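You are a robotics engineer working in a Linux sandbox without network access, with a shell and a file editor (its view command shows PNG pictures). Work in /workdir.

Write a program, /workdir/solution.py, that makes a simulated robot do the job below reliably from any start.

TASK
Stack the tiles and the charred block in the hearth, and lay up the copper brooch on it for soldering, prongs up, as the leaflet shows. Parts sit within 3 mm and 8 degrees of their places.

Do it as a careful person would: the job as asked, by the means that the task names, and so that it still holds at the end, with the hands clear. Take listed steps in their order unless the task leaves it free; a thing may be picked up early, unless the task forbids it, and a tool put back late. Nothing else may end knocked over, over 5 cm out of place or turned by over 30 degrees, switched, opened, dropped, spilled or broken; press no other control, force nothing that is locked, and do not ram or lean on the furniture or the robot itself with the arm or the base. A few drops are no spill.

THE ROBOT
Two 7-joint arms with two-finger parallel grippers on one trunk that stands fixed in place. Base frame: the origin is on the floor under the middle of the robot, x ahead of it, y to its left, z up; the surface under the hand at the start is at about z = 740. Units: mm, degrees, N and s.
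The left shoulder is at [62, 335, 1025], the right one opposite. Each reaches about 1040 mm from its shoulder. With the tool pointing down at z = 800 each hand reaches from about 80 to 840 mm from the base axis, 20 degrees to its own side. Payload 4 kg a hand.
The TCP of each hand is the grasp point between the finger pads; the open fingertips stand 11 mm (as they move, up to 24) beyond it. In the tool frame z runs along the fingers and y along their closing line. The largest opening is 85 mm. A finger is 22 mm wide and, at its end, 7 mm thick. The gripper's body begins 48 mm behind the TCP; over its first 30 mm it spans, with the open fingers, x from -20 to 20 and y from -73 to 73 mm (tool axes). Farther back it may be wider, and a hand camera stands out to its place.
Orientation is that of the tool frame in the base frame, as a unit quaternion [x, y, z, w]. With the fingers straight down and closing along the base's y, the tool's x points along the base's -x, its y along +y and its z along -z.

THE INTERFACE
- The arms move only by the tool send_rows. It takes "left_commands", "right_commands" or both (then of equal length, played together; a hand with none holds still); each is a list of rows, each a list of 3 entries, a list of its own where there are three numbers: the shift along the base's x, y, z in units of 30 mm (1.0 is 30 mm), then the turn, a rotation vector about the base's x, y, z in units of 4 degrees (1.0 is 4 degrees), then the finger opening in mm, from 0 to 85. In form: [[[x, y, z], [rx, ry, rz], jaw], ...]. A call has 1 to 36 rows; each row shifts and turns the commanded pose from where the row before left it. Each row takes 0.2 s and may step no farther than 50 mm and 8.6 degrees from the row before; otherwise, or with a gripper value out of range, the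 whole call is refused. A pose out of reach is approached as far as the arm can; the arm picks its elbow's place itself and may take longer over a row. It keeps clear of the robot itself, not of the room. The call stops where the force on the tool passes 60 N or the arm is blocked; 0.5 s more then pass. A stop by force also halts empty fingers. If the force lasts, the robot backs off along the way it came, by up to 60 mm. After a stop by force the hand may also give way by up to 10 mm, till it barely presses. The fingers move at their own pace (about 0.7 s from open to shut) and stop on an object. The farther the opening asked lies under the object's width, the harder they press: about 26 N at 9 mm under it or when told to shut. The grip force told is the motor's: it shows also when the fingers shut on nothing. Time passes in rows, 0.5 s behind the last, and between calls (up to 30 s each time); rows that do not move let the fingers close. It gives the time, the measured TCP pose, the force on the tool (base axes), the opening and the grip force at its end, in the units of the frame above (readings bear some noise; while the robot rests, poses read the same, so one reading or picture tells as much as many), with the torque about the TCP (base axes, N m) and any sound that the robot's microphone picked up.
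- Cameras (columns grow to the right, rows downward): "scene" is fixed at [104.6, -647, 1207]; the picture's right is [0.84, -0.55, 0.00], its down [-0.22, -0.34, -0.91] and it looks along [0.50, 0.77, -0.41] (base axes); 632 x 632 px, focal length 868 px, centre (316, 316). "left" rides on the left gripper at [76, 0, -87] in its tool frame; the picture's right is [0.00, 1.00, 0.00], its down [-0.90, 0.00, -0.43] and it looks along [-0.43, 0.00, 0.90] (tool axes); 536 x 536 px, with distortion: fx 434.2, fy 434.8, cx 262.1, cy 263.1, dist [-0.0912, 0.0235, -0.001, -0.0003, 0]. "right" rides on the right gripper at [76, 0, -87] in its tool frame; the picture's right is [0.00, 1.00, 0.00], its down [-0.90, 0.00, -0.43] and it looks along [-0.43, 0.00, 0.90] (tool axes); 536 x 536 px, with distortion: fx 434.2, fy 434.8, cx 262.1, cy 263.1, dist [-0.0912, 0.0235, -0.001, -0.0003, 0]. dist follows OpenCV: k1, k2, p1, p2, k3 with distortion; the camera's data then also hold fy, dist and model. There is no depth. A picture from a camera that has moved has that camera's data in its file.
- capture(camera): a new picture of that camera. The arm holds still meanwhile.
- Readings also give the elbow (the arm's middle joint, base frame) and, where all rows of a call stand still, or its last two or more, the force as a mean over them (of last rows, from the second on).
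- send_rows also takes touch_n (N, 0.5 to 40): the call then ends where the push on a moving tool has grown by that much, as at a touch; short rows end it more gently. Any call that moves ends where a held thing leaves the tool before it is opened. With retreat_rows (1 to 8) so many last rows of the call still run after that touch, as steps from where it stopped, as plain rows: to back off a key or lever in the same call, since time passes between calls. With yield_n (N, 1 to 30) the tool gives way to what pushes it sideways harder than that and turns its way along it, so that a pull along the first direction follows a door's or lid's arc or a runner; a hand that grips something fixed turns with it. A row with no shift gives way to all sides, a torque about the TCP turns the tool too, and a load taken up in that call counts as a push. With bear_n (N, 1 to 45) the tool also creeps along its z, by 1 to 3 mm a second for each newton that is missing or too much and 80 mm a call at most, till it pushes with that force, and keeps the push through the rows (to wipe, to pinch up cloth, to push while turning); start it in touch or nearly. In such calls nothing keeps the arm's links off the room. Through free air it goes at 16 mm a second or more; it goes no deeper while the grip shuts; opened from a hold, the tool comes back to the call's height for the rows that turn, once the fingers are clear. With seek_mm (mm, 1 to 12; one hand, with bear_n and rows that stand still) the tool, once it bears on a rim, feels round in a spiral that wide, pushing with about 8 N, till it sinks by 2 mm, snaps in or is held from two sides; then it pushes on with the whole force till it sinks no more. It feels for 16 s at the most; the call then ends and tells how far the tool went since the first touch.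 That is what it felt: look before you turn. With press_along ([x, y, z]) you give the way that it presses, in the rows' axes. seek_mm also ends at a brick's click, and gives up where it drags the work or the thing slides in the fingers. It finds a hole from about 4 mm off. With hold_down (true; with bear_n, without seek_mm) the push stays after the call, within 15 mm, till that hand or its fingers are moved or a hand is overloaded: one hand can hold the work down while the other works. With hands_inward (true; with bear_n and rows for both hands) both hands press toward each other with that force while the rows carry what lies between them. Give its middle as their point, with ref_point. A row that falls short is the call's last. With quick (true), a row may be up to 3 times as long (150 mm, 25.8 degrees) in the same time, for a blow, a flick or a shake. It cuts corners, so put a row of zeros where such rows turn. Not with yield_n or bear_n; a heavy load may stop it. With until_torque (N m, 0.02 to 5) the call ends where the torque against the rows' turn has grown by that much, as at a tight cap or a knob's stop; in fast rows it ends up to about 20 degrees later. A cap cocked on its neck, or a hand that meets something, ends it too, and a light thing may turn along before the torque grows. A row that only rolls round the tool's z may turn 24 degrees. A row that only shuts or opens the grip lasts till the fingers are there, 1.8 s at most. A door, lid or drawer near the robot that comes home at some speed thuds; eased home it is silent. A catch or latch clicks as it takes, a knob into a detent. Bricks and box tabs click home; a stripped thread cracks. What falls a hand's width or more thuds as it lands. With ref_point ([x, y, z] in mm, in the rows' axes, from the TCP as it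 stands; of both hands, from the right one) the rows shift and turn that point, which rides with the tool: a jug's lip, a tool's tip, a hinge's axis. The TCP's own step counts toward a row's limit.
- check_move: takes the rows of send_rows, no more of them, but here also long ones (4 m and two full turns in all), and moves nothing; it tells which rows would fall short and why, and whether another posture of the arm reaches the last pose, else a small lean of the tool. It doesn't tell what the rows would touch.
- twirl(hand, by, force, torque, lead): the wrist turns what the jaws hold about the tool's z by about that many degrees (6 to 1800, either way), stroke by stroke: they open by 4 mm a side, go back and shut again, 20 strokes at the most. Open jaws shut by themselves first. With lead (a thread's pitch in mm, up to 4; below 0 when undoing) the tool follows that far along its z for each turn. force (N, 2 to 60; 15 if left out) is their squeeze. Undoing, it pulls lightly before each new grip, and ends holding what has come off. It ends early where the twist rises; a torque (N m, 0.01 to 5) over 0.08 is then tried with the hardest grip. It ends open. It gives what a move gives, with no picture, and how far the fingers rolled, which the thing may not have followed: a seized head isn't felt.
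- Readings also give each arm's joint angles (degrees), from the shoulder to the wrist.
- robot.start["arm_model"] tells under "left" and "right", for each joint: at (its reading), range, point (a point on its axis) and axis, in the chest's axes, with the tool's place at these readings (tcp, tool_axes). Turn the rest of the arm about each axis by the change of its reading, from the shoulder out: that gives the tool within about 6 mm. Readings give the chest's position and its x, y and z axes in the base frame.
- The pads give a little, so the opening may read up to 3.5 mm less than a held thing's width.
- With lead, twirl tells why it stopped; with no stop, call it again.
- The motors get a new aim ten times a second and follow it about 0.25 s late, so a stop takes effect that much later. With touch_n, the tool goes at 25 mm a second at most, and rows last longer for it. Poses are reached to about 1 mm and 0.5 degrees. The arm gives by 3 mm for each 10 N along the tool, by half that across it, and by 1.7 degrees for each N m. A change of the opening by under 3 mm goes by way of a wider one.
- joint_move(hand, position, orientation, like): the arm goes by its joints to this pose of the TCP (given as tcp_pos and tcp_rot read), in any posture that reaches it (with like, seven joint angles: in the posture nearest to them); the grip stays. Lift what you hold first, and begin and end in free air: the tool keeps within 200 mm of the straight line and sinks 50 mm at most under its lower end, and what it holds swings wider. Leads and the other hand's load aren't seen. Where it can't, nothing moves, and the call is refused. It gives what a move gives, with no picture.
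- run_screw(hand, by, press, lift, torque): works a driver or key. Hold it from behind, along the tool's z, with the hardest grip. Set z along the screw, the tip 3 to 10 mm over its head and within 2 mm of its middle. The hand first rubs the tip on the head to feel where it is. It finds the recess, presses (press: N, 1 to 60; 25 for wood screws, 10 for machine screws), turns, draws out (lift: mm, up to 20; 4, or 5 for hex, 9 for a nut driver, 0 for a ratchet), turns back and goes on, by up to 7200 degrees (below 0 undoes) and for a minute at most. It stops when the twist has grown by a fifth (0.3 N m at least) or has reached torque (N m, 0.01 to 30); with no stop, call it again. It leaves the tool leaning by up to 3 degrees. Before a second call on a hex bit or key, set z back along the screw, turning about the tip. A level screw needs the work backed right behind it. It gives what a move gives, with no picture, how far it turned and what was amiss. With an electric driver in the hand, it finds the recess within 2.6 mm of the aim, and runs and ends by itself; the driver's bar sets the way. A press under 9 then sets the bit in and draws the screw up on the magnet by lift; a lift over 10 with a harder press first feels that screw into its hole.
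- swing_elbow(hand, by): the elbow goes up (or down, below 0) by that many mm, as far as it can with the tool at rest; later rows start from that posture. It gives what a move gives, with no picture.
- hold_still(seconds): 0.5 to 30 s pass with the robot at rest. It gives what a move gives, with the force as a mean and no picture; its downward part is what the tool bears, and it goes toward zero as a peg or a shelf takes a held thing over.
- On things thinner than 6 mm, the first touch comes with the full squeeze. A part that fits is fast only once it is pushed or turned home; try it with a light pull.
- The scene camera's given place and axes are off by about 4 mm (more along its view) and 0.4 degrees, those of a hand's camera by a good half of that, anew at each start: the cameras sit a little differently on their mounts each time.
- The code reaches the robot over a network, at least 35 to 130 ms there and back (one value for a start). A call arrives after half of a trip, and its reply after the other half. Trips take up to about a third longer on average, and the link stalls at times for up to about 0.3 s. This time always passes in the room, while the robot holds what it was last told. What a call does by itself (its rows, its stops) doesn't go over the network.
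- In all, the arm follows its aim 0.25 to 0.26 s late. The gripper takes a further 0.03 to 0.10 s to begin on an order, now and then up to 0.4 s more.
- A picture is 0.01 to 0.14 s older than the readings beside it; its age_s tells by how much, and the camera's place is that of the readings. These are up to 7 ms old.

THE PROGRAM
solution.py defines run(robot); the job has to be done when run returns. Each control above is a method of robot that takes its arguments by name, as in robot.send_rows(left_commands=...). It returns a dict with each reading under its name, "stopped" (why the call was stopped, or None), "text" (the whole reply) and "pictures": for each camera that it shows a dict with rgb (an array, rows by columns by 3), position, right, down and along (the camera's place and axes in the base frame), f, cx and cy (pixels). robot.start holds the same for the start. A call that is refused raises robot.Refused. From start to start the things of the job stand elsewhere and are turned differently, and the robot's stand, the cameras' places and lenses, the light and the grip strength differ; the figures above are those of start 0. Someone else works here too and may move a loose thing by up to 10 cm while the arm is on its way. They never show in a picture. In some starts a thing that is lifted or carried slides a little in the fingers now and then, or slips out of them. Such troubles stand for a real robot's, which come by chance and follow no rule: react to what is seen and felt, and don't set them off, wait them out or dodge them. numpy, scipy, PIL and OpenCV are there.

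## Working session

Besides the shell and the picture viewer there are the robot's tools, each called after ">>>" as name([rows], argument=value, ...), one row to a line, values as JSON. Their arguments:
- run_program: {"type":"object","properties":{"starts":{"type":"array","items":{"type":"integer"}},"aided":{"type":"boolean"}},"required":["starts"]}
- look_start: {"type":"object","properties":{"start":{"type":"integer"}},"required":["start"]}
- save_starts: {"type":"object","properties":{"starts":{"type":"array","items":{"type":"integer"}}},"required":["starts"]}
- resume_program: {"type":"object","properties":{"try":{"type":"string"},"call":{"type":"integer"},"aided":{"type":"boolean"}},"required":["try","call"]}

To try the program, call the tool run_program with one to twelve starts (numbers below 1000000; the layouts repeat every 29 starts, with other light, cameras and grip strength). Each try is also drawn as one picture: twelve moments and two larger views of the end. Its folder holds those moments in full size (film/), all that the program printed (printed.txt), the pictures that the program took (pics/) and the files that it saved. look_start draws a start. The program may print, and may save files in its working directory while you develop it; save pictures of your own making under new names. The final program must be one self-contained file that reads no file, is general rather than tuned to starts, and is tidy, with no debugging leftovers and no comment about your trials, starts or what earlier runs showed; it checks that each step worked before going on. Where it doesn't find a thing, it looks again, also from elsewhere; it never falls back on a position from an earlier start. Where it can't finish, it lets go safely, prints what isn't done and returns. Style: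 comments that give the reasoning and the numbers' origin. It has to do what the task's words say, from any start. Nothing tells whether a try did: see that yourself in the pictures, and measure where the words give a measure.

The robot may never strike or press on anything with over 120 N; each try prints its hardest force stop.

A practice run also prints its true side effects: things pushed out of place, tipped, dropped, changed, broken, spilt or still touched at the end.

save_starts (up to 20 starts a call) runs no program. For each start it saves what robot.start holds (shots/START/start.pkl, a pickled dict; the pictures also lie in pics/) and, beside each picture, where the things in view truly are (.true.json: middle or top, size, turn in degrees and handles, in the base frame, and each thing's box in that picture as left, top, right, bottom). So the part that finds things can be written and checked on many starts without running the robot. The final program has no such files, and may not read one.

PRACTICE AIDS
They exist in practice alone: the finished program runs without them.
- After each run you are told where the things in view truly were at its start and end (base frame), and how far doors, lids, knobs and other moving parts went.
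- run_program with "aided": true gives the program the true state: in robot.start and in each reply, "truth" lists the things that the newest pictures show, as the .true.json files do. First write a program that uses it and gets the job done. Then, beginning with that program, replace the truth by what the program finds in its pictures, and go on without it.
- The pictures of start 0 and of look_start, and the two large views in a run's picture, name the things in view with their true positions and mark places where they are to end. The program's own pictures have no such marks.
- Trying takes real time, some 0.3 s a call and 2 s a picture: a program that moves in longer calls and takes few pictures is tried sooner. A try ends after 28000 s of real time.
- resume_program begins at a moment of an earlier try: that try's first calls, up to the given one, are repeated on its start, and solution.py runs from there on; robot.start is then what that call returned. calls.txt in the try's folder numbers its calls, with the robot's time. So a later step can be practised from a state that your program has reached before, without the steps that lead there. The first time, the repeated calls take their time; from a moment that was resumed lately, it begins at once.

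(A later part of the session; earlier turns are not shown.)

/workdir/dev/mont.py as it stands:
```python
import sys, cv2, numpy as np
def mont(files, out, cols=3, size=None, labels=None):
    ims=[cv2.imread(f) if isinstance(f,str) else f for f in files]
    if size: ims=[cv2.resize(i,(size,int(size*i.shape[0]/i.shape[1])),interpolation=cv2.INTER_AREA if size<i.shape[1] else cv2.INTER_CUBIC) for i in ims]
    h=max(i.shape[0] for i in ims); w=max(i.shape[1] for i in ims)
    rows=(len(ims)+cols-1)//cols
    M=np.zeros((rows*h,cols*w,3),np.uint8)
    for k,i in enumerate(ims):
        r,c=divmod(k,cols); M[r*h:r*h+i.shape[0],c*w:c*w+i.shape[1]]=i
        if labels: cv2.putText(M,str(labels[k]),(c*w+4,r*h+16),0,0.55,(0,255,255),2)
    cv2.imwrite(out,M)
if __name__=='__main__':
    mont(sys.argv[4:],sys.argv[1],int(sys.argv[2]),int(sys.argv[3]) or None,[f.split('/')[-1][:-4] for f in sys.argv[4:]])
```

View /workdir/view/a.png

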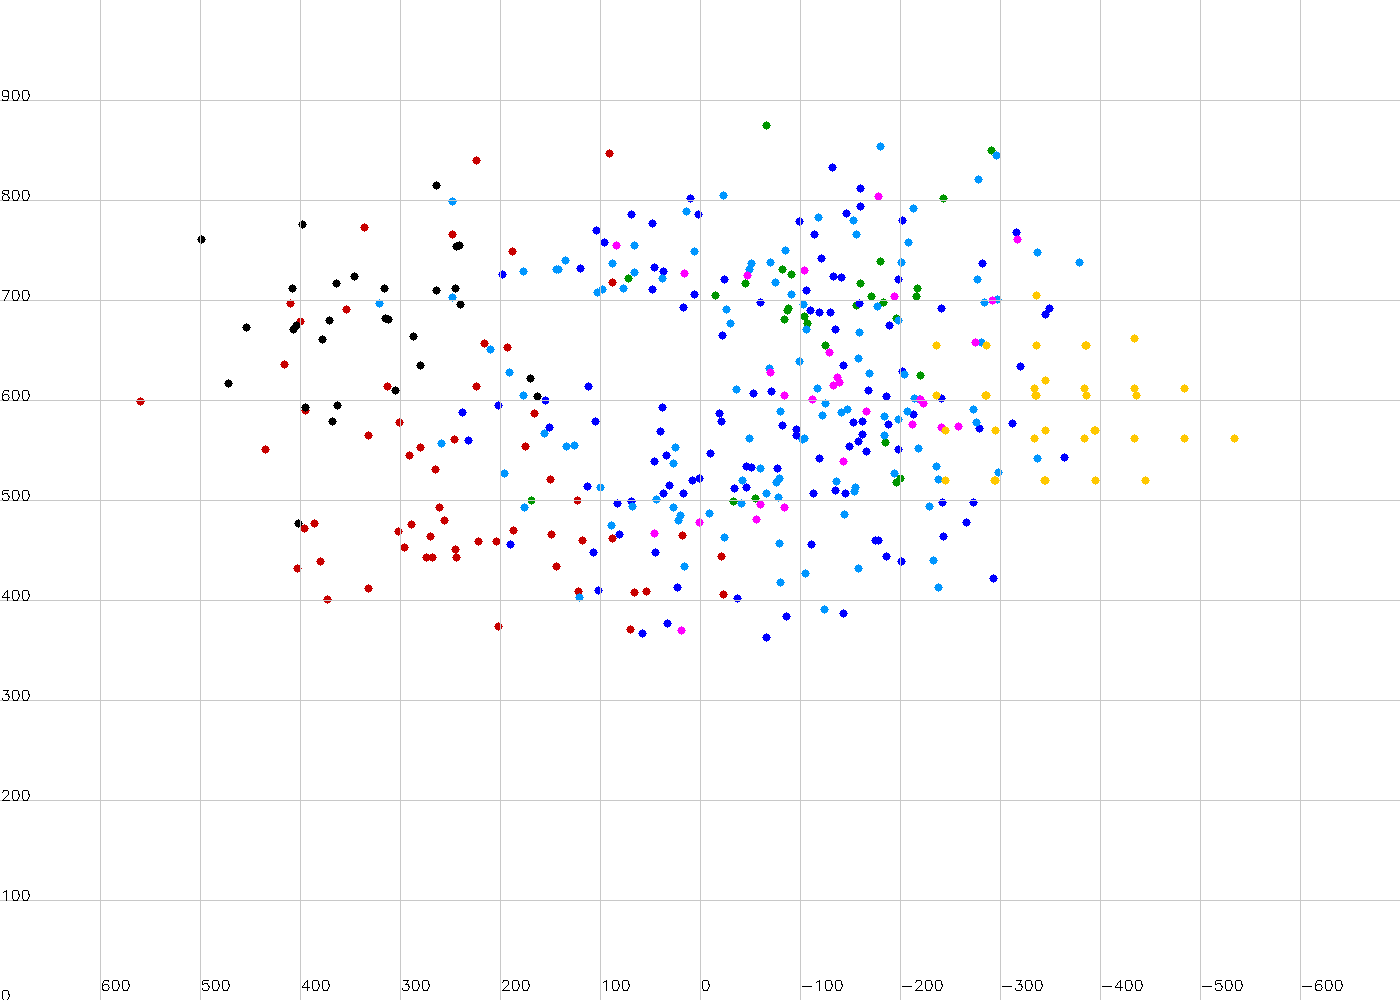

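View /workdir/view/b.png

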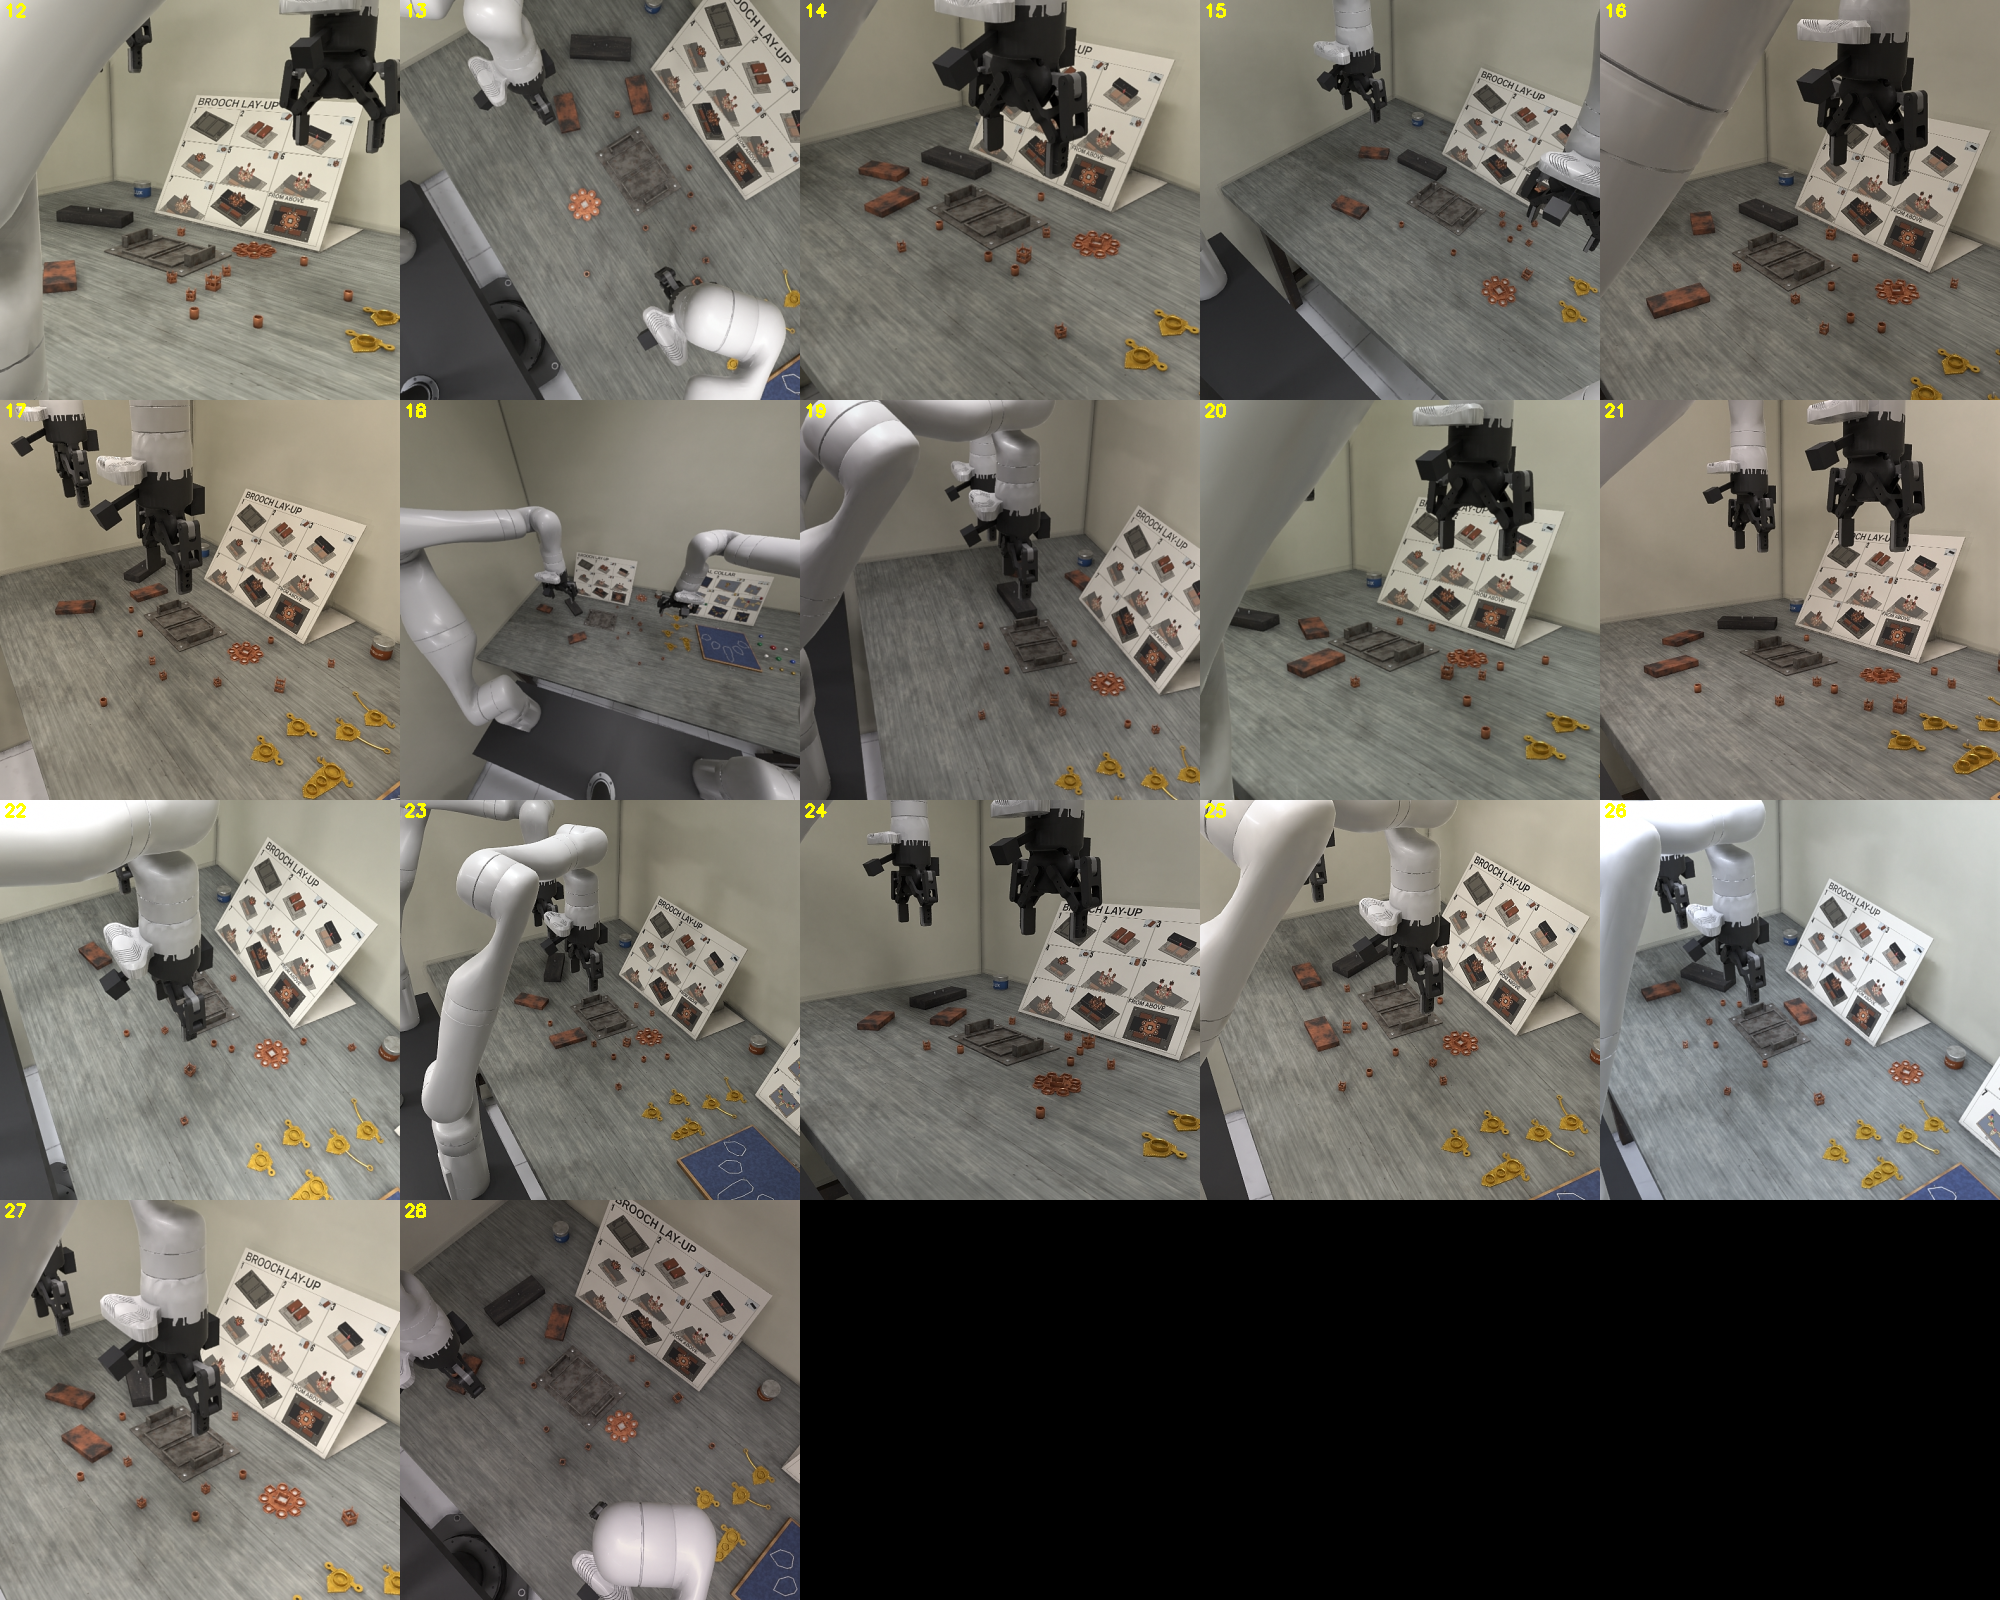

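```bash
cd /workdir; cat > dev/base.py <<'E'
import numpy as np, cv2, pickle, json
from scipy.spatial.transform import Rotation as Rot
DOWN=Rot.from_quat([0,1,0,0])
def ori(yaw=0,pitch=0):
    return Rot.from_euler('z',yaw,degrees=True)*Rot.from_euler('y',-pitch,degrees=True)*DOWN
class Bot:
    def __init__(s,robot):
        s.r=robot; s.last=robot.start; s.jaw={h:min(85,robot.start[h+'_width']) for h in('left','right')}; s.n=0; s.log=[]
    def pose(s,h): return np.array(s.last[h+'_tcp_pos']),Rot.from_quat(s.last[h+'_tcp_rot'])
    def go(s,h,p=None,R=None,jaw=None,step=45,**kw):
        p0,R0=s.pose(h)
        p=p0 if p is None else np.array(p,float); R=R0 if R is None else R
        if jaw is not None: s.jaw[h]=jaw
        d=p-p0; rv=(R*R0.inv()).as_rotvec(degrees=True)
        n=int(max(1,np.ceil(np.linalg.norm(d)/step),np.ceil(np.linalg.norm(rv)/8)))
        rows=[[list(d/n/30),list(rv/n/4),s.jaw[h]]]*n
        for i in range(0,n,36):
            s.last=s.r.send_rows(**{h+'_commands':rows[i:i+36]},**kw)
        p1,R1=s.pose(h)
        print(h,'go',p.round(1),'err',(p1-p).round(1),(R1*R.inv()).as_rotvec(degrees=True).round(2),s.last['stopped'],'F',s.last[h+'_contact_force'],'w',s.last[h+'_width'],s.last[h+'_grip_force'],'J',s.last[h+'_joint angles'],'t',s.last['t'],list(s.last.get('pictures',{})))
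        return s.last
    def snap(s,h,name):
        r=s.r.capture(camera=h); pic=r['pictures'][h]
        d=dict(pic); d['name']=name; d['hand']=h; d['truth']=r.get('truth')
        d['reading']={k:v for k,v in r.items() if k not in('pictures','text','truth')}
        d['last']={k:v for k,v in s.last.items() if k not in('pictures','text','truth')}
        pickle.dump(d,open(f'snap_{s.n:03d}_{name}.pkl','wb')); cv2.imwrite(f'snap_{s.n:03d}_{name}.png',pic['rgb'][:,:,::-1]); s.n+=1
        return r
E
cat dev/base.py > solution.py; cat >> solution.py <<'E'
def run(robot):
    b=Bot(robot)
    print(robot.start.get('truth'))
    r=b.snap('left','start'); print(r['text'], list(r))
    r=b.go('left',[560,90,1000],ori(0,30)); print(r['text'])
    b.snap('left','leaf')
    for y in (190,90,-10):
        b.go('left',[760,y,960],ori(0,30)); b.snap('left','leafhi')
        b.go('left',[720,y,880],ori(0,30)); b.snap('left','leaflo')
    b.go('left',[640,90,900],ori(0,0)); b.snap('left','hearth')
    b.go('left',[640,90,820],ori(0,0)); b.snap('left','hearth')
    b.go('left',[600,90,820],ori(0,-25.5)); b.snap('left','hearthtop')
    b.go('left',[502,-55,830],ori(0,0)); b.snap('left','plate')
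    b.go('left',[502,-55,780],ori(0,0)); b.snap('left','plate')
    b.go('left',[482,-55,790],ori(0,-25.5)); b.snap('left','platetop')
    b.go('left',[539,46,790],ori(0,0)); b.snap('left','tube')
    b.go('left',[466,149,820],ori(0,0)); b.snap('left','tile')
    b.go('left',[671,407,850],ori(0,0)); b.snap('left','block')
    b.go('left',[671,407,800],ori(0,0)); b.snap('left','block')
    b.go('right',[574,-258,790],ori(0,0)); b.snap('right','large')
    b.go('right',[574,-258,765],ori(0,0)); b.snap('right','large')
    b.go('right',[574,-258,790],ori(0,0))
    b.go('right',[509,-154,790],ori(0,0)); b.snap('right','small')
    b.go('right',[509,-154,765],ori(0,0)); b.snap('right','small')
    b.go('right',[509,-154,830],ori(0,0))
    for w in (40,20,12,0):
        b.go('right',jaw=w); b.snap('right','jaw%d'%w)
E
```

```text
(no output)
```

>>> run_program(starts=[0], aided=true)

```text
start 0: the program ran to its end; ended at 36 s after 53 calls; force stops 0; side effects: none; picture: runs/003_start0/film.png
truly, at the start (base frame, mm): clay hearth tile middle [466.0, 149.0, 747.0], turned 73.0 degrees; clay hearth tile middle [531.0, 265.0, 747.0], turned -166.0 degrees; pinned charred block middle [671.0, 407.0, 755.0], turned 90.0 degrees; brooch back plate middle [502.0, -55.0, 745.0], turned 42.0 degrees; round tube setting middle [539.0, 46.0, 747.0], turned -105.0 degrees; small prong setting middle [521.0, -238.0, 749.0], turned 74.0 degrees; round tube setting middle [629.0, -202.0, 747.0], turned 156.0 degrees; small prong setting middle [668.0, -159.0, 749.0], turned 79.0 degrees; round tube setting middle [499.0, 69.0, 747.0], turned -129.0 degrees; small prong setting middle [509.0, -154.0, 749.0], turned -142.0 degrees; round tube setting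 middle [576.0, -188.0, 747.0], turned -136.0 degrees; small prong setting middle [591.0, -147.0, 749.0], turned 103.0 degrees; large prong setting middle [574.0, -258.0, 753.0], turned 95.0 degrees; link plate middle [570.0, -345.0, 744.0], turned -96.0 degrees; link plate middle [655.0, -336.0, 744.0], turned -85.0 degrees; long pendant plate middle [612.0, -434.0, 745.0], turned -86.0 degrees
truly, at the end (base frame, mm): clay hearth tile middle [466.0, 149.0, 747.0], turned 73.0 degrees; clay hearth tile middle [531.0, 265.0, 747.0], turned -166.0 degrees; pinned charred block middle [671.0, 407.0, 755.0], turned 90.0 degrees; brooch back plate middle [489.0, -5.0, 745.0], turned 40.0 degrees; round tube setting middle [539.0, 46.0, 747.0], turned -105.0 degrees; small prong setting middle [521.0, -238.0, 749.0], turned 74.0 degrees; round tube setting middle [629.0, -202.0, 747.0], turned 156.0 degrees; small prong setting middle [668.0, -159.0, 749.0], turned 79.0 degrees; round tube setting middle [499.0, 69.0, 747.0], turned -129.0 degrees; small prong setting middle [509.0, -154.0, 749.0], turned -142.0 degrees; round tube setting middle [576.0, -188.0, 747.0], turned -136.0 degrees; small prong setting middle [591.0, -147.0, 749.0], turned 103.0 degrees; large prong setting middle [574.0, -258.0, 753.0], turned 95.0 degrees; link plate middle [570.0, -345.0, 744.0], turned -96.0 degrees; link plate middle [655.0, -336.0, 744.0], turned -85.0 degrees; brooch leaflet middle [850.0, 69.0, 873.0], turned -97.0 degrees
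 [ 0.23  0.   -0.23] None F [0.0, -0.6, 0.0] w 85.2 0.0 J [30.2, 55.3, -21.8, 73.6, 22.1, 55.3, 124.1] t 18.0 []
left go [482. -55. 790.] err [-0.1  1.   0.8] [-0.22  0.04  0.05] None F [-0.3, -0.1, 0.0] w 85.2 0.2 J [25.1, 69.5, -29.5, 46.1, 10.8, 87.7, 136.4] t 19.6 []
left go [539.  46. 790.] err [ 0.   0.1 -0.7] [-0.23  0.11 -0.23] None F [0.0, -0.2, 0.4] w 85.2 0.1 J [17.5, 51.7, -23.8, 80.7, 23.2, 52.5, 132.8] t 21.0 []
left go [466. 149. 820.] err [-0.7 -0.7  0.4] [ 0.23 -0.46  0.11] None F [-0.8, 0.2, 0.1] w 85.2 0.1 J [7.8, 37.7, -24.5, 104.4, 22.6, 42.5, 135.2] t 22.2 []
left go [671. 407. 850.] err [ 0.7  1.5 -1.2] [-0.23  0.34  0.  ] None F [-0.1, 0.3, 0.3] w 85.2 0.1 J [-20.1, 55.4, -29.8, 61.2, 25.6, 69.6, 172.6] t 24.4 []
left go [671. 407. 800.] err [-0.9 -0.7  1. ] [0.11 0.11 0.  ] None F [-0.5, -0.2, 0.2] w 85.2 0.1 J [-19.8, 58.3, -28.6, 64.5, 27.2, 63.5, 170.9] t 25.4 []
right go [ 574. -258.  790.] err [ 1.1  0.5 -1.9] [ 0.    0.11 -0.11] None F [0.7, -0.2, 0.3] w 85.2 0.0 J [-22.8, 61.9, -59.9, 88.5, 57.6, 64.6, 129.5] t 27.4 []
right go [ 574. -258.  765.] err [-1.4 -0.4  0.1] [0. 0. 0.] None F [0.0, 0.7, 0.1] w 85.2 0.0 J [-22.5, 63.5, -58.2, 89.7, 59.5, 62.0, 128.2] t 28.2 []
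right go [ 574. -258.  790.] err [0.3 0.1 1. ] [ 0.   -0.11 -0.11] None F [0.6, -0.6, 0.3] w 85.2 0.0 J [-22.9, 61.3, -59.7, 88.8, 57.2, 64.3, 129.6] t 29.2 []
right go [ 509. -154.  790.] err [-0.9  0.3 -0.4] [-0.23 -0.11  0.34] None F [-1.1, 0.0, 0.8] w 85.2 0.1 J [-11.7, 58.6, -59.7, 97.0, 57.9, 60.7, 112.3] t 30.4 []
right go [ 509. -154.  765.] err [-0.2 -0.7 -0.2] [0.   0.11 0.34] None F [-0.3, -0.3, 1.0] w 85.2 0.1 J [-11.1, 60.8, -57.7, 97.4, 60.0, 58.3, 111.4] t 31.2 []
right go [ 509. -154.  830.] err [0.  1.  1.3] [ 0.11 -0.11 -0.23] None F [-0.6, 0.4, 0.8] w 85.2 0.0 J [-13.1, 55.4, -63.1, 95.1, 54.0, 65.0, 114.5] t 32.2 []
right go [ 509.  -153.   831.3] err [ 0.   0.1 -0.4] [-0.11  0.11  0.  ] None F [0.1, 0.0, 0.8] w 39.7 0.1 J [-13.0, 55.5, -63.1, 95.0, 54.0, 65.1, 114.5] t 33.3 []
right go [ 509.  -152.9  830.9] err [0. 0. 0.] [ 0.11 -0.    0.  ] None F [0.9, -0.2, 0.3] w 19.6 0.0 J [-13.0, 55.5, -63.1, 95.0, 54.0, 65.1, 114.5] t 34.3 []
right go [ 509.  -152.9  830.9] err [0. 0. 0.] [0. 0. 0.] None F [0.4, 0.6, -0.6] w 11.5 0.0 J [-13.0, 55.5, -63.1, 95.0, 54.0, 65.1, 114.5] t 35.4 []
right go [ 509.  -152.9  830.9] err [0. 0. 0.] [-0.11  0.    0.  ] None F [0.1, -0.5, 0.2] w 0.1 20.9 J [-13.0, 55.5, -63.1, 95.0, 54.0, 65.1, 114.5] t 36.4 []
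```

```bash
cd /workdir; R=runs/003_start0; ls $R $R/pics | head -100; cut -c1-400 $R/printed.txt | head -60
```

```text
runs/003_start0:
calls.txt
film
film.png
pics
printed.txt
snap_000_start.pkl
snap_000_start.png
snap_001_leaf.pkl
snap_001_leaf.png
snap_002_leafhi.pkl
snap_002_leafhi.png
snap_003_leaflo.pkl
snap_003_leaflo.png
snap_004_leafhi.pkl
snap_004_leafhi.png
snap_005_leaflo.pkl
snap_005_leaflo.png
snap_006_leafhi.pkl
snap_006_leafhi.png
snap_007_leaflo.pkl
snap_007_leaflo.png
snap_008_hearth.pkl
snap_008_hearth.png
snap_009_hearth.pkl
snap_009_hearth.png
snap_010_hearthtop.pkl
snap_010_hearthtop.png
snap_011_plate.pkl
snap_011_plate.png
snap_012_plate.pkl
snap_012_plate.png
snap_013_platetop.pkl
snap_013_platetop.png
snap_014_tube.pkl
snap_014_tube.png
snap_015_tile.pkl
snap_015_tile.png
snap_016_block.pkl
snap_016_block.png
snap_017_block.pkl
snap_017_block.png
snap_018_large.pkl
snap_018_large.png
snap_019_large.pkl
snap_019_large.png
snap_020_small.pkl
snap_020_small.png
snap_021_small.pkl
snap_021_small.png
snap_022_jaw40.pkl
snap_022_jaw40.png
snap_023_jaw20.pkl
snap_023_jaw20.png
snap_024_jaw12.pkl
snap_024_jaw12.png
snap_025_jaw0.pkl
snap_025_jaw0.png
solution.py

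runs/003_start0/pics:
000_left.json
000_left.png
000_right.json
000_right.png
000_scene.json
000_scene.png
001_left.json
001_left.png
003_left.json
003_left.png
005_left.json
005_left.png
007_left.json
007_left.png
010_left.json
010_left.png
012_left.json
012_left.png
014_left.json
014_left.png
016_left.json
016_left.png
019_left.json
019_left.png
021_left.json
021_left.png
023_left.json
023_left.png
026_left.json
026_left.png
028_left.json
028_left.png
030_left.json
030_left.png
032_left.json
032_left.png
035_left.json
035_left.png
037_left.json
[{'name': 'clay hearth tile', 'centre': [466.0, 149.0, 747.0], 'size': [50.0, 100.0, 15.0], 'yaw': 73.0, 'tilt': 0, 'foot_top_z': [740.0, 755.0]}, {'name': 'clay hearth tile', 'centre': [531.0, 265.0, 747.0], 'size': [50.0, 100.0, 15.0], 'yaw': -166.0, 'tilt': 0, 'foot_top_z': [740.0, 755.0]}, {'name': 'pinned charred block', 'centre': [671.0, 407.0, 755.0], 'size': [160.0, 58.0, 31.0], 'yaw': 90.
taken ['stopped', 'text', 'taken', 'truth', 'pictures']
left go [ 560.   90. 1000.] err [-1.1  0.1  0.1] [-0.19  0.09 -0.17] None F [-0.2, -0.4, 1.6] w 85.2 0.1 J [25.5, 20.7, -12.3, 98.5, 33.4, 40.9, 122.4] t 1.4 []
t: 1.4
left_tcp_pos: [558.9, 90.1, 1000.1]
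left_tcp_rot: [0.001, 0.966, -0.002, 0.258]
left_contact_force: [-0.2, -0.4, 1.6]
left_ft_torque: [0.01, -0.04, 0.02]
left_width: 85.2
left_grip_force: 0.1
left_joint angles: [25.5, 20.7, -12.3, 98.5, 33.4, 40.9, 122.4]
left_elbow: [196.1, 270.5, 1420.8]
right_tcp_pos: [464.0, -283.2, 1049.5]
right_tcp_rot: [0.001, 1.0, 0.0, 0.0]
right_contact_force: [-0.9, 0.6, 0.7]
right_ft_torque: [0.01, -0.01, 0.03]
right_width: 85.2
right_grip_force: 0.1
right_joint angles: [-41.3, 35.7, -82.8, 88.2, 35.4, 87.3, 138.1]
right_elbow: [233.7, -497.0, 1373.0]
left joints allow a turn about the tool's z of: [60.0, -360.0]
chest position: [-0.0, -0.1, 1024.8]
chest axes: [[1.0, 0.0, 0.0001], [0.0, 1.0, 0.0], [-0.0001, 0.0, 1.0]]
left go [760. 190. 960.] err [ 1.2  0.6 -0.6] [ 0.11 -0.02  0.03] None F [-0.1, -0.3, 0.4] w 85.2 0.1 J [6.3, 41.6, -15.2, 71.2, 27.1, 41.6, 148.5] t 3.4 []
left go [720. 190. 880.] err [-0.5 -0.4  1. ] [ 0.22 -0.27  0.06] None F [0.2, -0.3, 0.1] w 85.2 0.1 J [10.3, 41.5, -8.8, 87.0, 32.9, 25.9, 138.0] t 4.6 []
left go [760.  90. 960.] err [-0.6  0.5  0.2] [-0.12  0.45  0.44] None F [-0.4, 0.4, -1.0] w 85.2 0.1 J [17.4, 45.8, -13.5, 61.9, 29.2, 48.8, 140.2] t 5.8 []
left go [720.  90. 880.] err [0.1 0.5 1. ] [ 0.12 -0.49 -0.44] None F [-0.1, 0.5, 0.3] w 85.2 0.0 J [21.6, 45.1, -6.6, 79.1, 33.4, 31.9, 130.4] t 6.8 []
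left go [760. -10. 960.] err [ 0.  -0.6 -0.9] [-0.25  0.45  0.05] None F [0.8, -0.7, -0.1] w 85.2 0.0 J [27.7, 53.2, -11.4, 46.6, 29.1, 57.7, 136.6] t 8.4 []
left go [720. -10. 880.] err [-0.7  0.3 -0.2] [-0.11 -0.38 -0.03] None F [-0.1, 0.4, 0.9] w 85.2 0.1 J [30.5, 51.3, -7.1, 65.8, 33.9, 41.7, 124.8] t 9.6 []
left go [640.  90. 900.] err [ 1.7 -0.4 -1.7] [ 0.11  0.23 -0.11] None F [0.4, 0.7, 0.0] w 85.2 0.0 J [13.9, 52.9, -21.6, 53.4, 17.6, 76.5, 148.4] t 11.8 []
left go [640.  90. 820.] err [-0.4 -0.4  1.8] [-0.23 -0.11  0.  ] None F [-1.3, 0.6, 0.4] w 85.2 0.0 J [14.1, 56.4, -19.3, 60.6, 17.5, 65.4, 147.5] t 13.8 []
left go [600.  90. 820.] err [ 0.4 -0.2 -0.5] [ 0.22 -0.32 -0.05] None F [-0.3, 0.1, -0.4] w 85.2 0.1 J [15.8, 74.7, -21.8, 24.4, 10.7, 105.5, 154.4] t 15.3 []
left go [502. -55. 830.] err [1.1 0.1 0.8] [0.11 0.34 0.34] None F [0.4, 0.2, -0.2] w 85.2 0.1 J [29.6, 51.5, -22.9, 70.9, 20.1, 61.8, 125.4] t 17.0 []
left go [502. -55. 780.] err [-1.1 -0.7 -0.8] [ 0.23  0.   -0.23] None F [0.0, -0.6, 0.0] w 85.2 0.0 J [30.2, 55.3, -21.8, 73.6, 22.1, 55.3, 124.1] t 18.0 []
left go [482. -55. 790.] err [-0.1  1.   0.8] [-0.22  0.04  0.05] None F [-0.3, -0.1, 0.0] w 85.2 0.2 J [25.1, 69.5, -29.5, 46.1, 10.8, 87.7, 136.4] t 19.6 []
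left go [539.  46. 790.] err [ 0.   0.1 -0.7] [-0.23  0.11 -0.23] None F [0.0, -0.2, 0.4] w 85.2 0.1 J [17.5, 51.7, -23.8, 80.7, 23.2, 52.5, 132.8] t 21.0 []
left go [466. 149. 820.] err [-0.7 -0.7  0.4] [ 0.23 -0.46  0.11] None F [-0.8, 0.2, 0.1] w 85.2 0.1 J [7.8, 37.7, -24.5, 104.4, 22.6, 42.5, 135.2] t 22.2 []
left go [671. 407. 850.] err [ 0.7  1.5 -1.2] [-0.23  0.34  0.  ] None F [-0.1, 0.3, 0.3] w 85.2 0.1 J [-20.1, 55.4, -29.8, 61.2, 25.6, 69.6, 172.6] t 24.4 []
left go [671. 407. 800.] err [-0.9 -0.7  1. ] [0.11 0.11 0.  ] None F [-0.5, -0.2, 0.2] w 85.2 0.1 J [-19.8, 58.3, -28.6, 64.5, 27.2, 63.5, 170.9] t 25.4 []
right go [ 574. -258.  790.] err [ 1.1  0.5 -1.9] [ 0.    0.11 -0.11] None F [0.7, -0.2, 0.3] w 85.2 0.0 J [-22.8, 61.9, -59.9, 88.5, 57.6, 64.6, 129.5] t 27.4 []
right go [ 574. -258.  765.] err [-1.4 -0.4  0.1] [0. 0. 0.] None F [0.0, 0.7, 0.1] w 85.2 0.0 J [-22.5, 63.5, -58.2, 89.7, 59.5, 62.0, 128.2] t 28.2 []
right go [ 574. -258.  790.] err [0.3 0.1 1. ] [ 0.   -0.11 -0.11] None F [0.6, -0.6, 0.3] w 85.2 0.0 J [-22.9, 61.3, -59.7, 88.8, 57.2, 64.3, 129.6] t 29.2 []
right go [ 509. -154.  790.] err [-0.9  0.3 -0.4] [-0.23 -0.11  0.34] None F [-1.1, 0.0, 0.8] w 85.2 0.1 J [-11.7, 58.6, -59.7, 97.0, 57.9, 60.7, 112.3] t 30.4 []
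right go [ 509. -154.  765.] err [-0.2 -0.7 -0.2] [0.   0.11 0.34] None F [-0.3, -0.3, 1.0] w 85.2 0.1 J [-11.1, 60.8, -57.7, 97.4, 60.0, 58.3, 111.4] t 31.2 []
right go [ 509. -154.  830.] err [0.  1.  1.3] [ 0.11 -0.11 -0.23] None F [-0.6, 0.4, 0.8] w 85.2 0.0 J [-13.1, 55.4, -63.1, 95.1, 54.0, 65.0, 114.5] t 32.2 []
right go [ 509.  -153.   831.3] err [ 0.   0.1 -0.4] [-0.11  0.11  0.  ] None F [0.1, 0.0, 0.8] w 39.7 0.1 J [-13.0, 55.5, -63.1, 95.0, 54.0, 65.1, 114.5] t 33.3 []
right go [ 509.  -152.9  830.9] err [0. 0. 0.] [ 0.11 -0.    0.  ] None F [0.9, -0.2, 0.3] w 19.6 0.0 J [-13.0, 55.5, -63.1, 95.0, 54.0, 65.1, 114.5] t 34.3 []
right go [ 509.  -152.9  830.9] err [0. 0. 0.] [0. 0. 0.] None F [0.4, 0.6, -0.6] w 11.5 0.0 J [-13.0, 55.5, -63.1, 95.0, 54.0, 65.1, 114.5] t 35.4 []
right go [ 509.  -152.9  830.9] err [0. 0. 0.] [-0.11  0.    0.  ] None F [0.1, -0.5, 0.2] w 0.1 20.9 J [-13.0, 55.5, -63.1, 95.0, 54.0, 65.1, 114.5] t 36.4 []
```

```bash
cd /workdir; python3 - <<'E'
import sys,glob,cv2; sys.path.insert(0,'dev')
from mont import mont
f=sorted(glob.glob('runs/003_start0/snap*.png'))
mont([cv2.imread(x)[::-1,::-1].copy() for x in f[2:8]],'view/a.png',3,660)
mont(f[8:20],'view/b.png',4,None,[x[-20:] for x in f[8:20]])
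E
```

```text
(no output)
```

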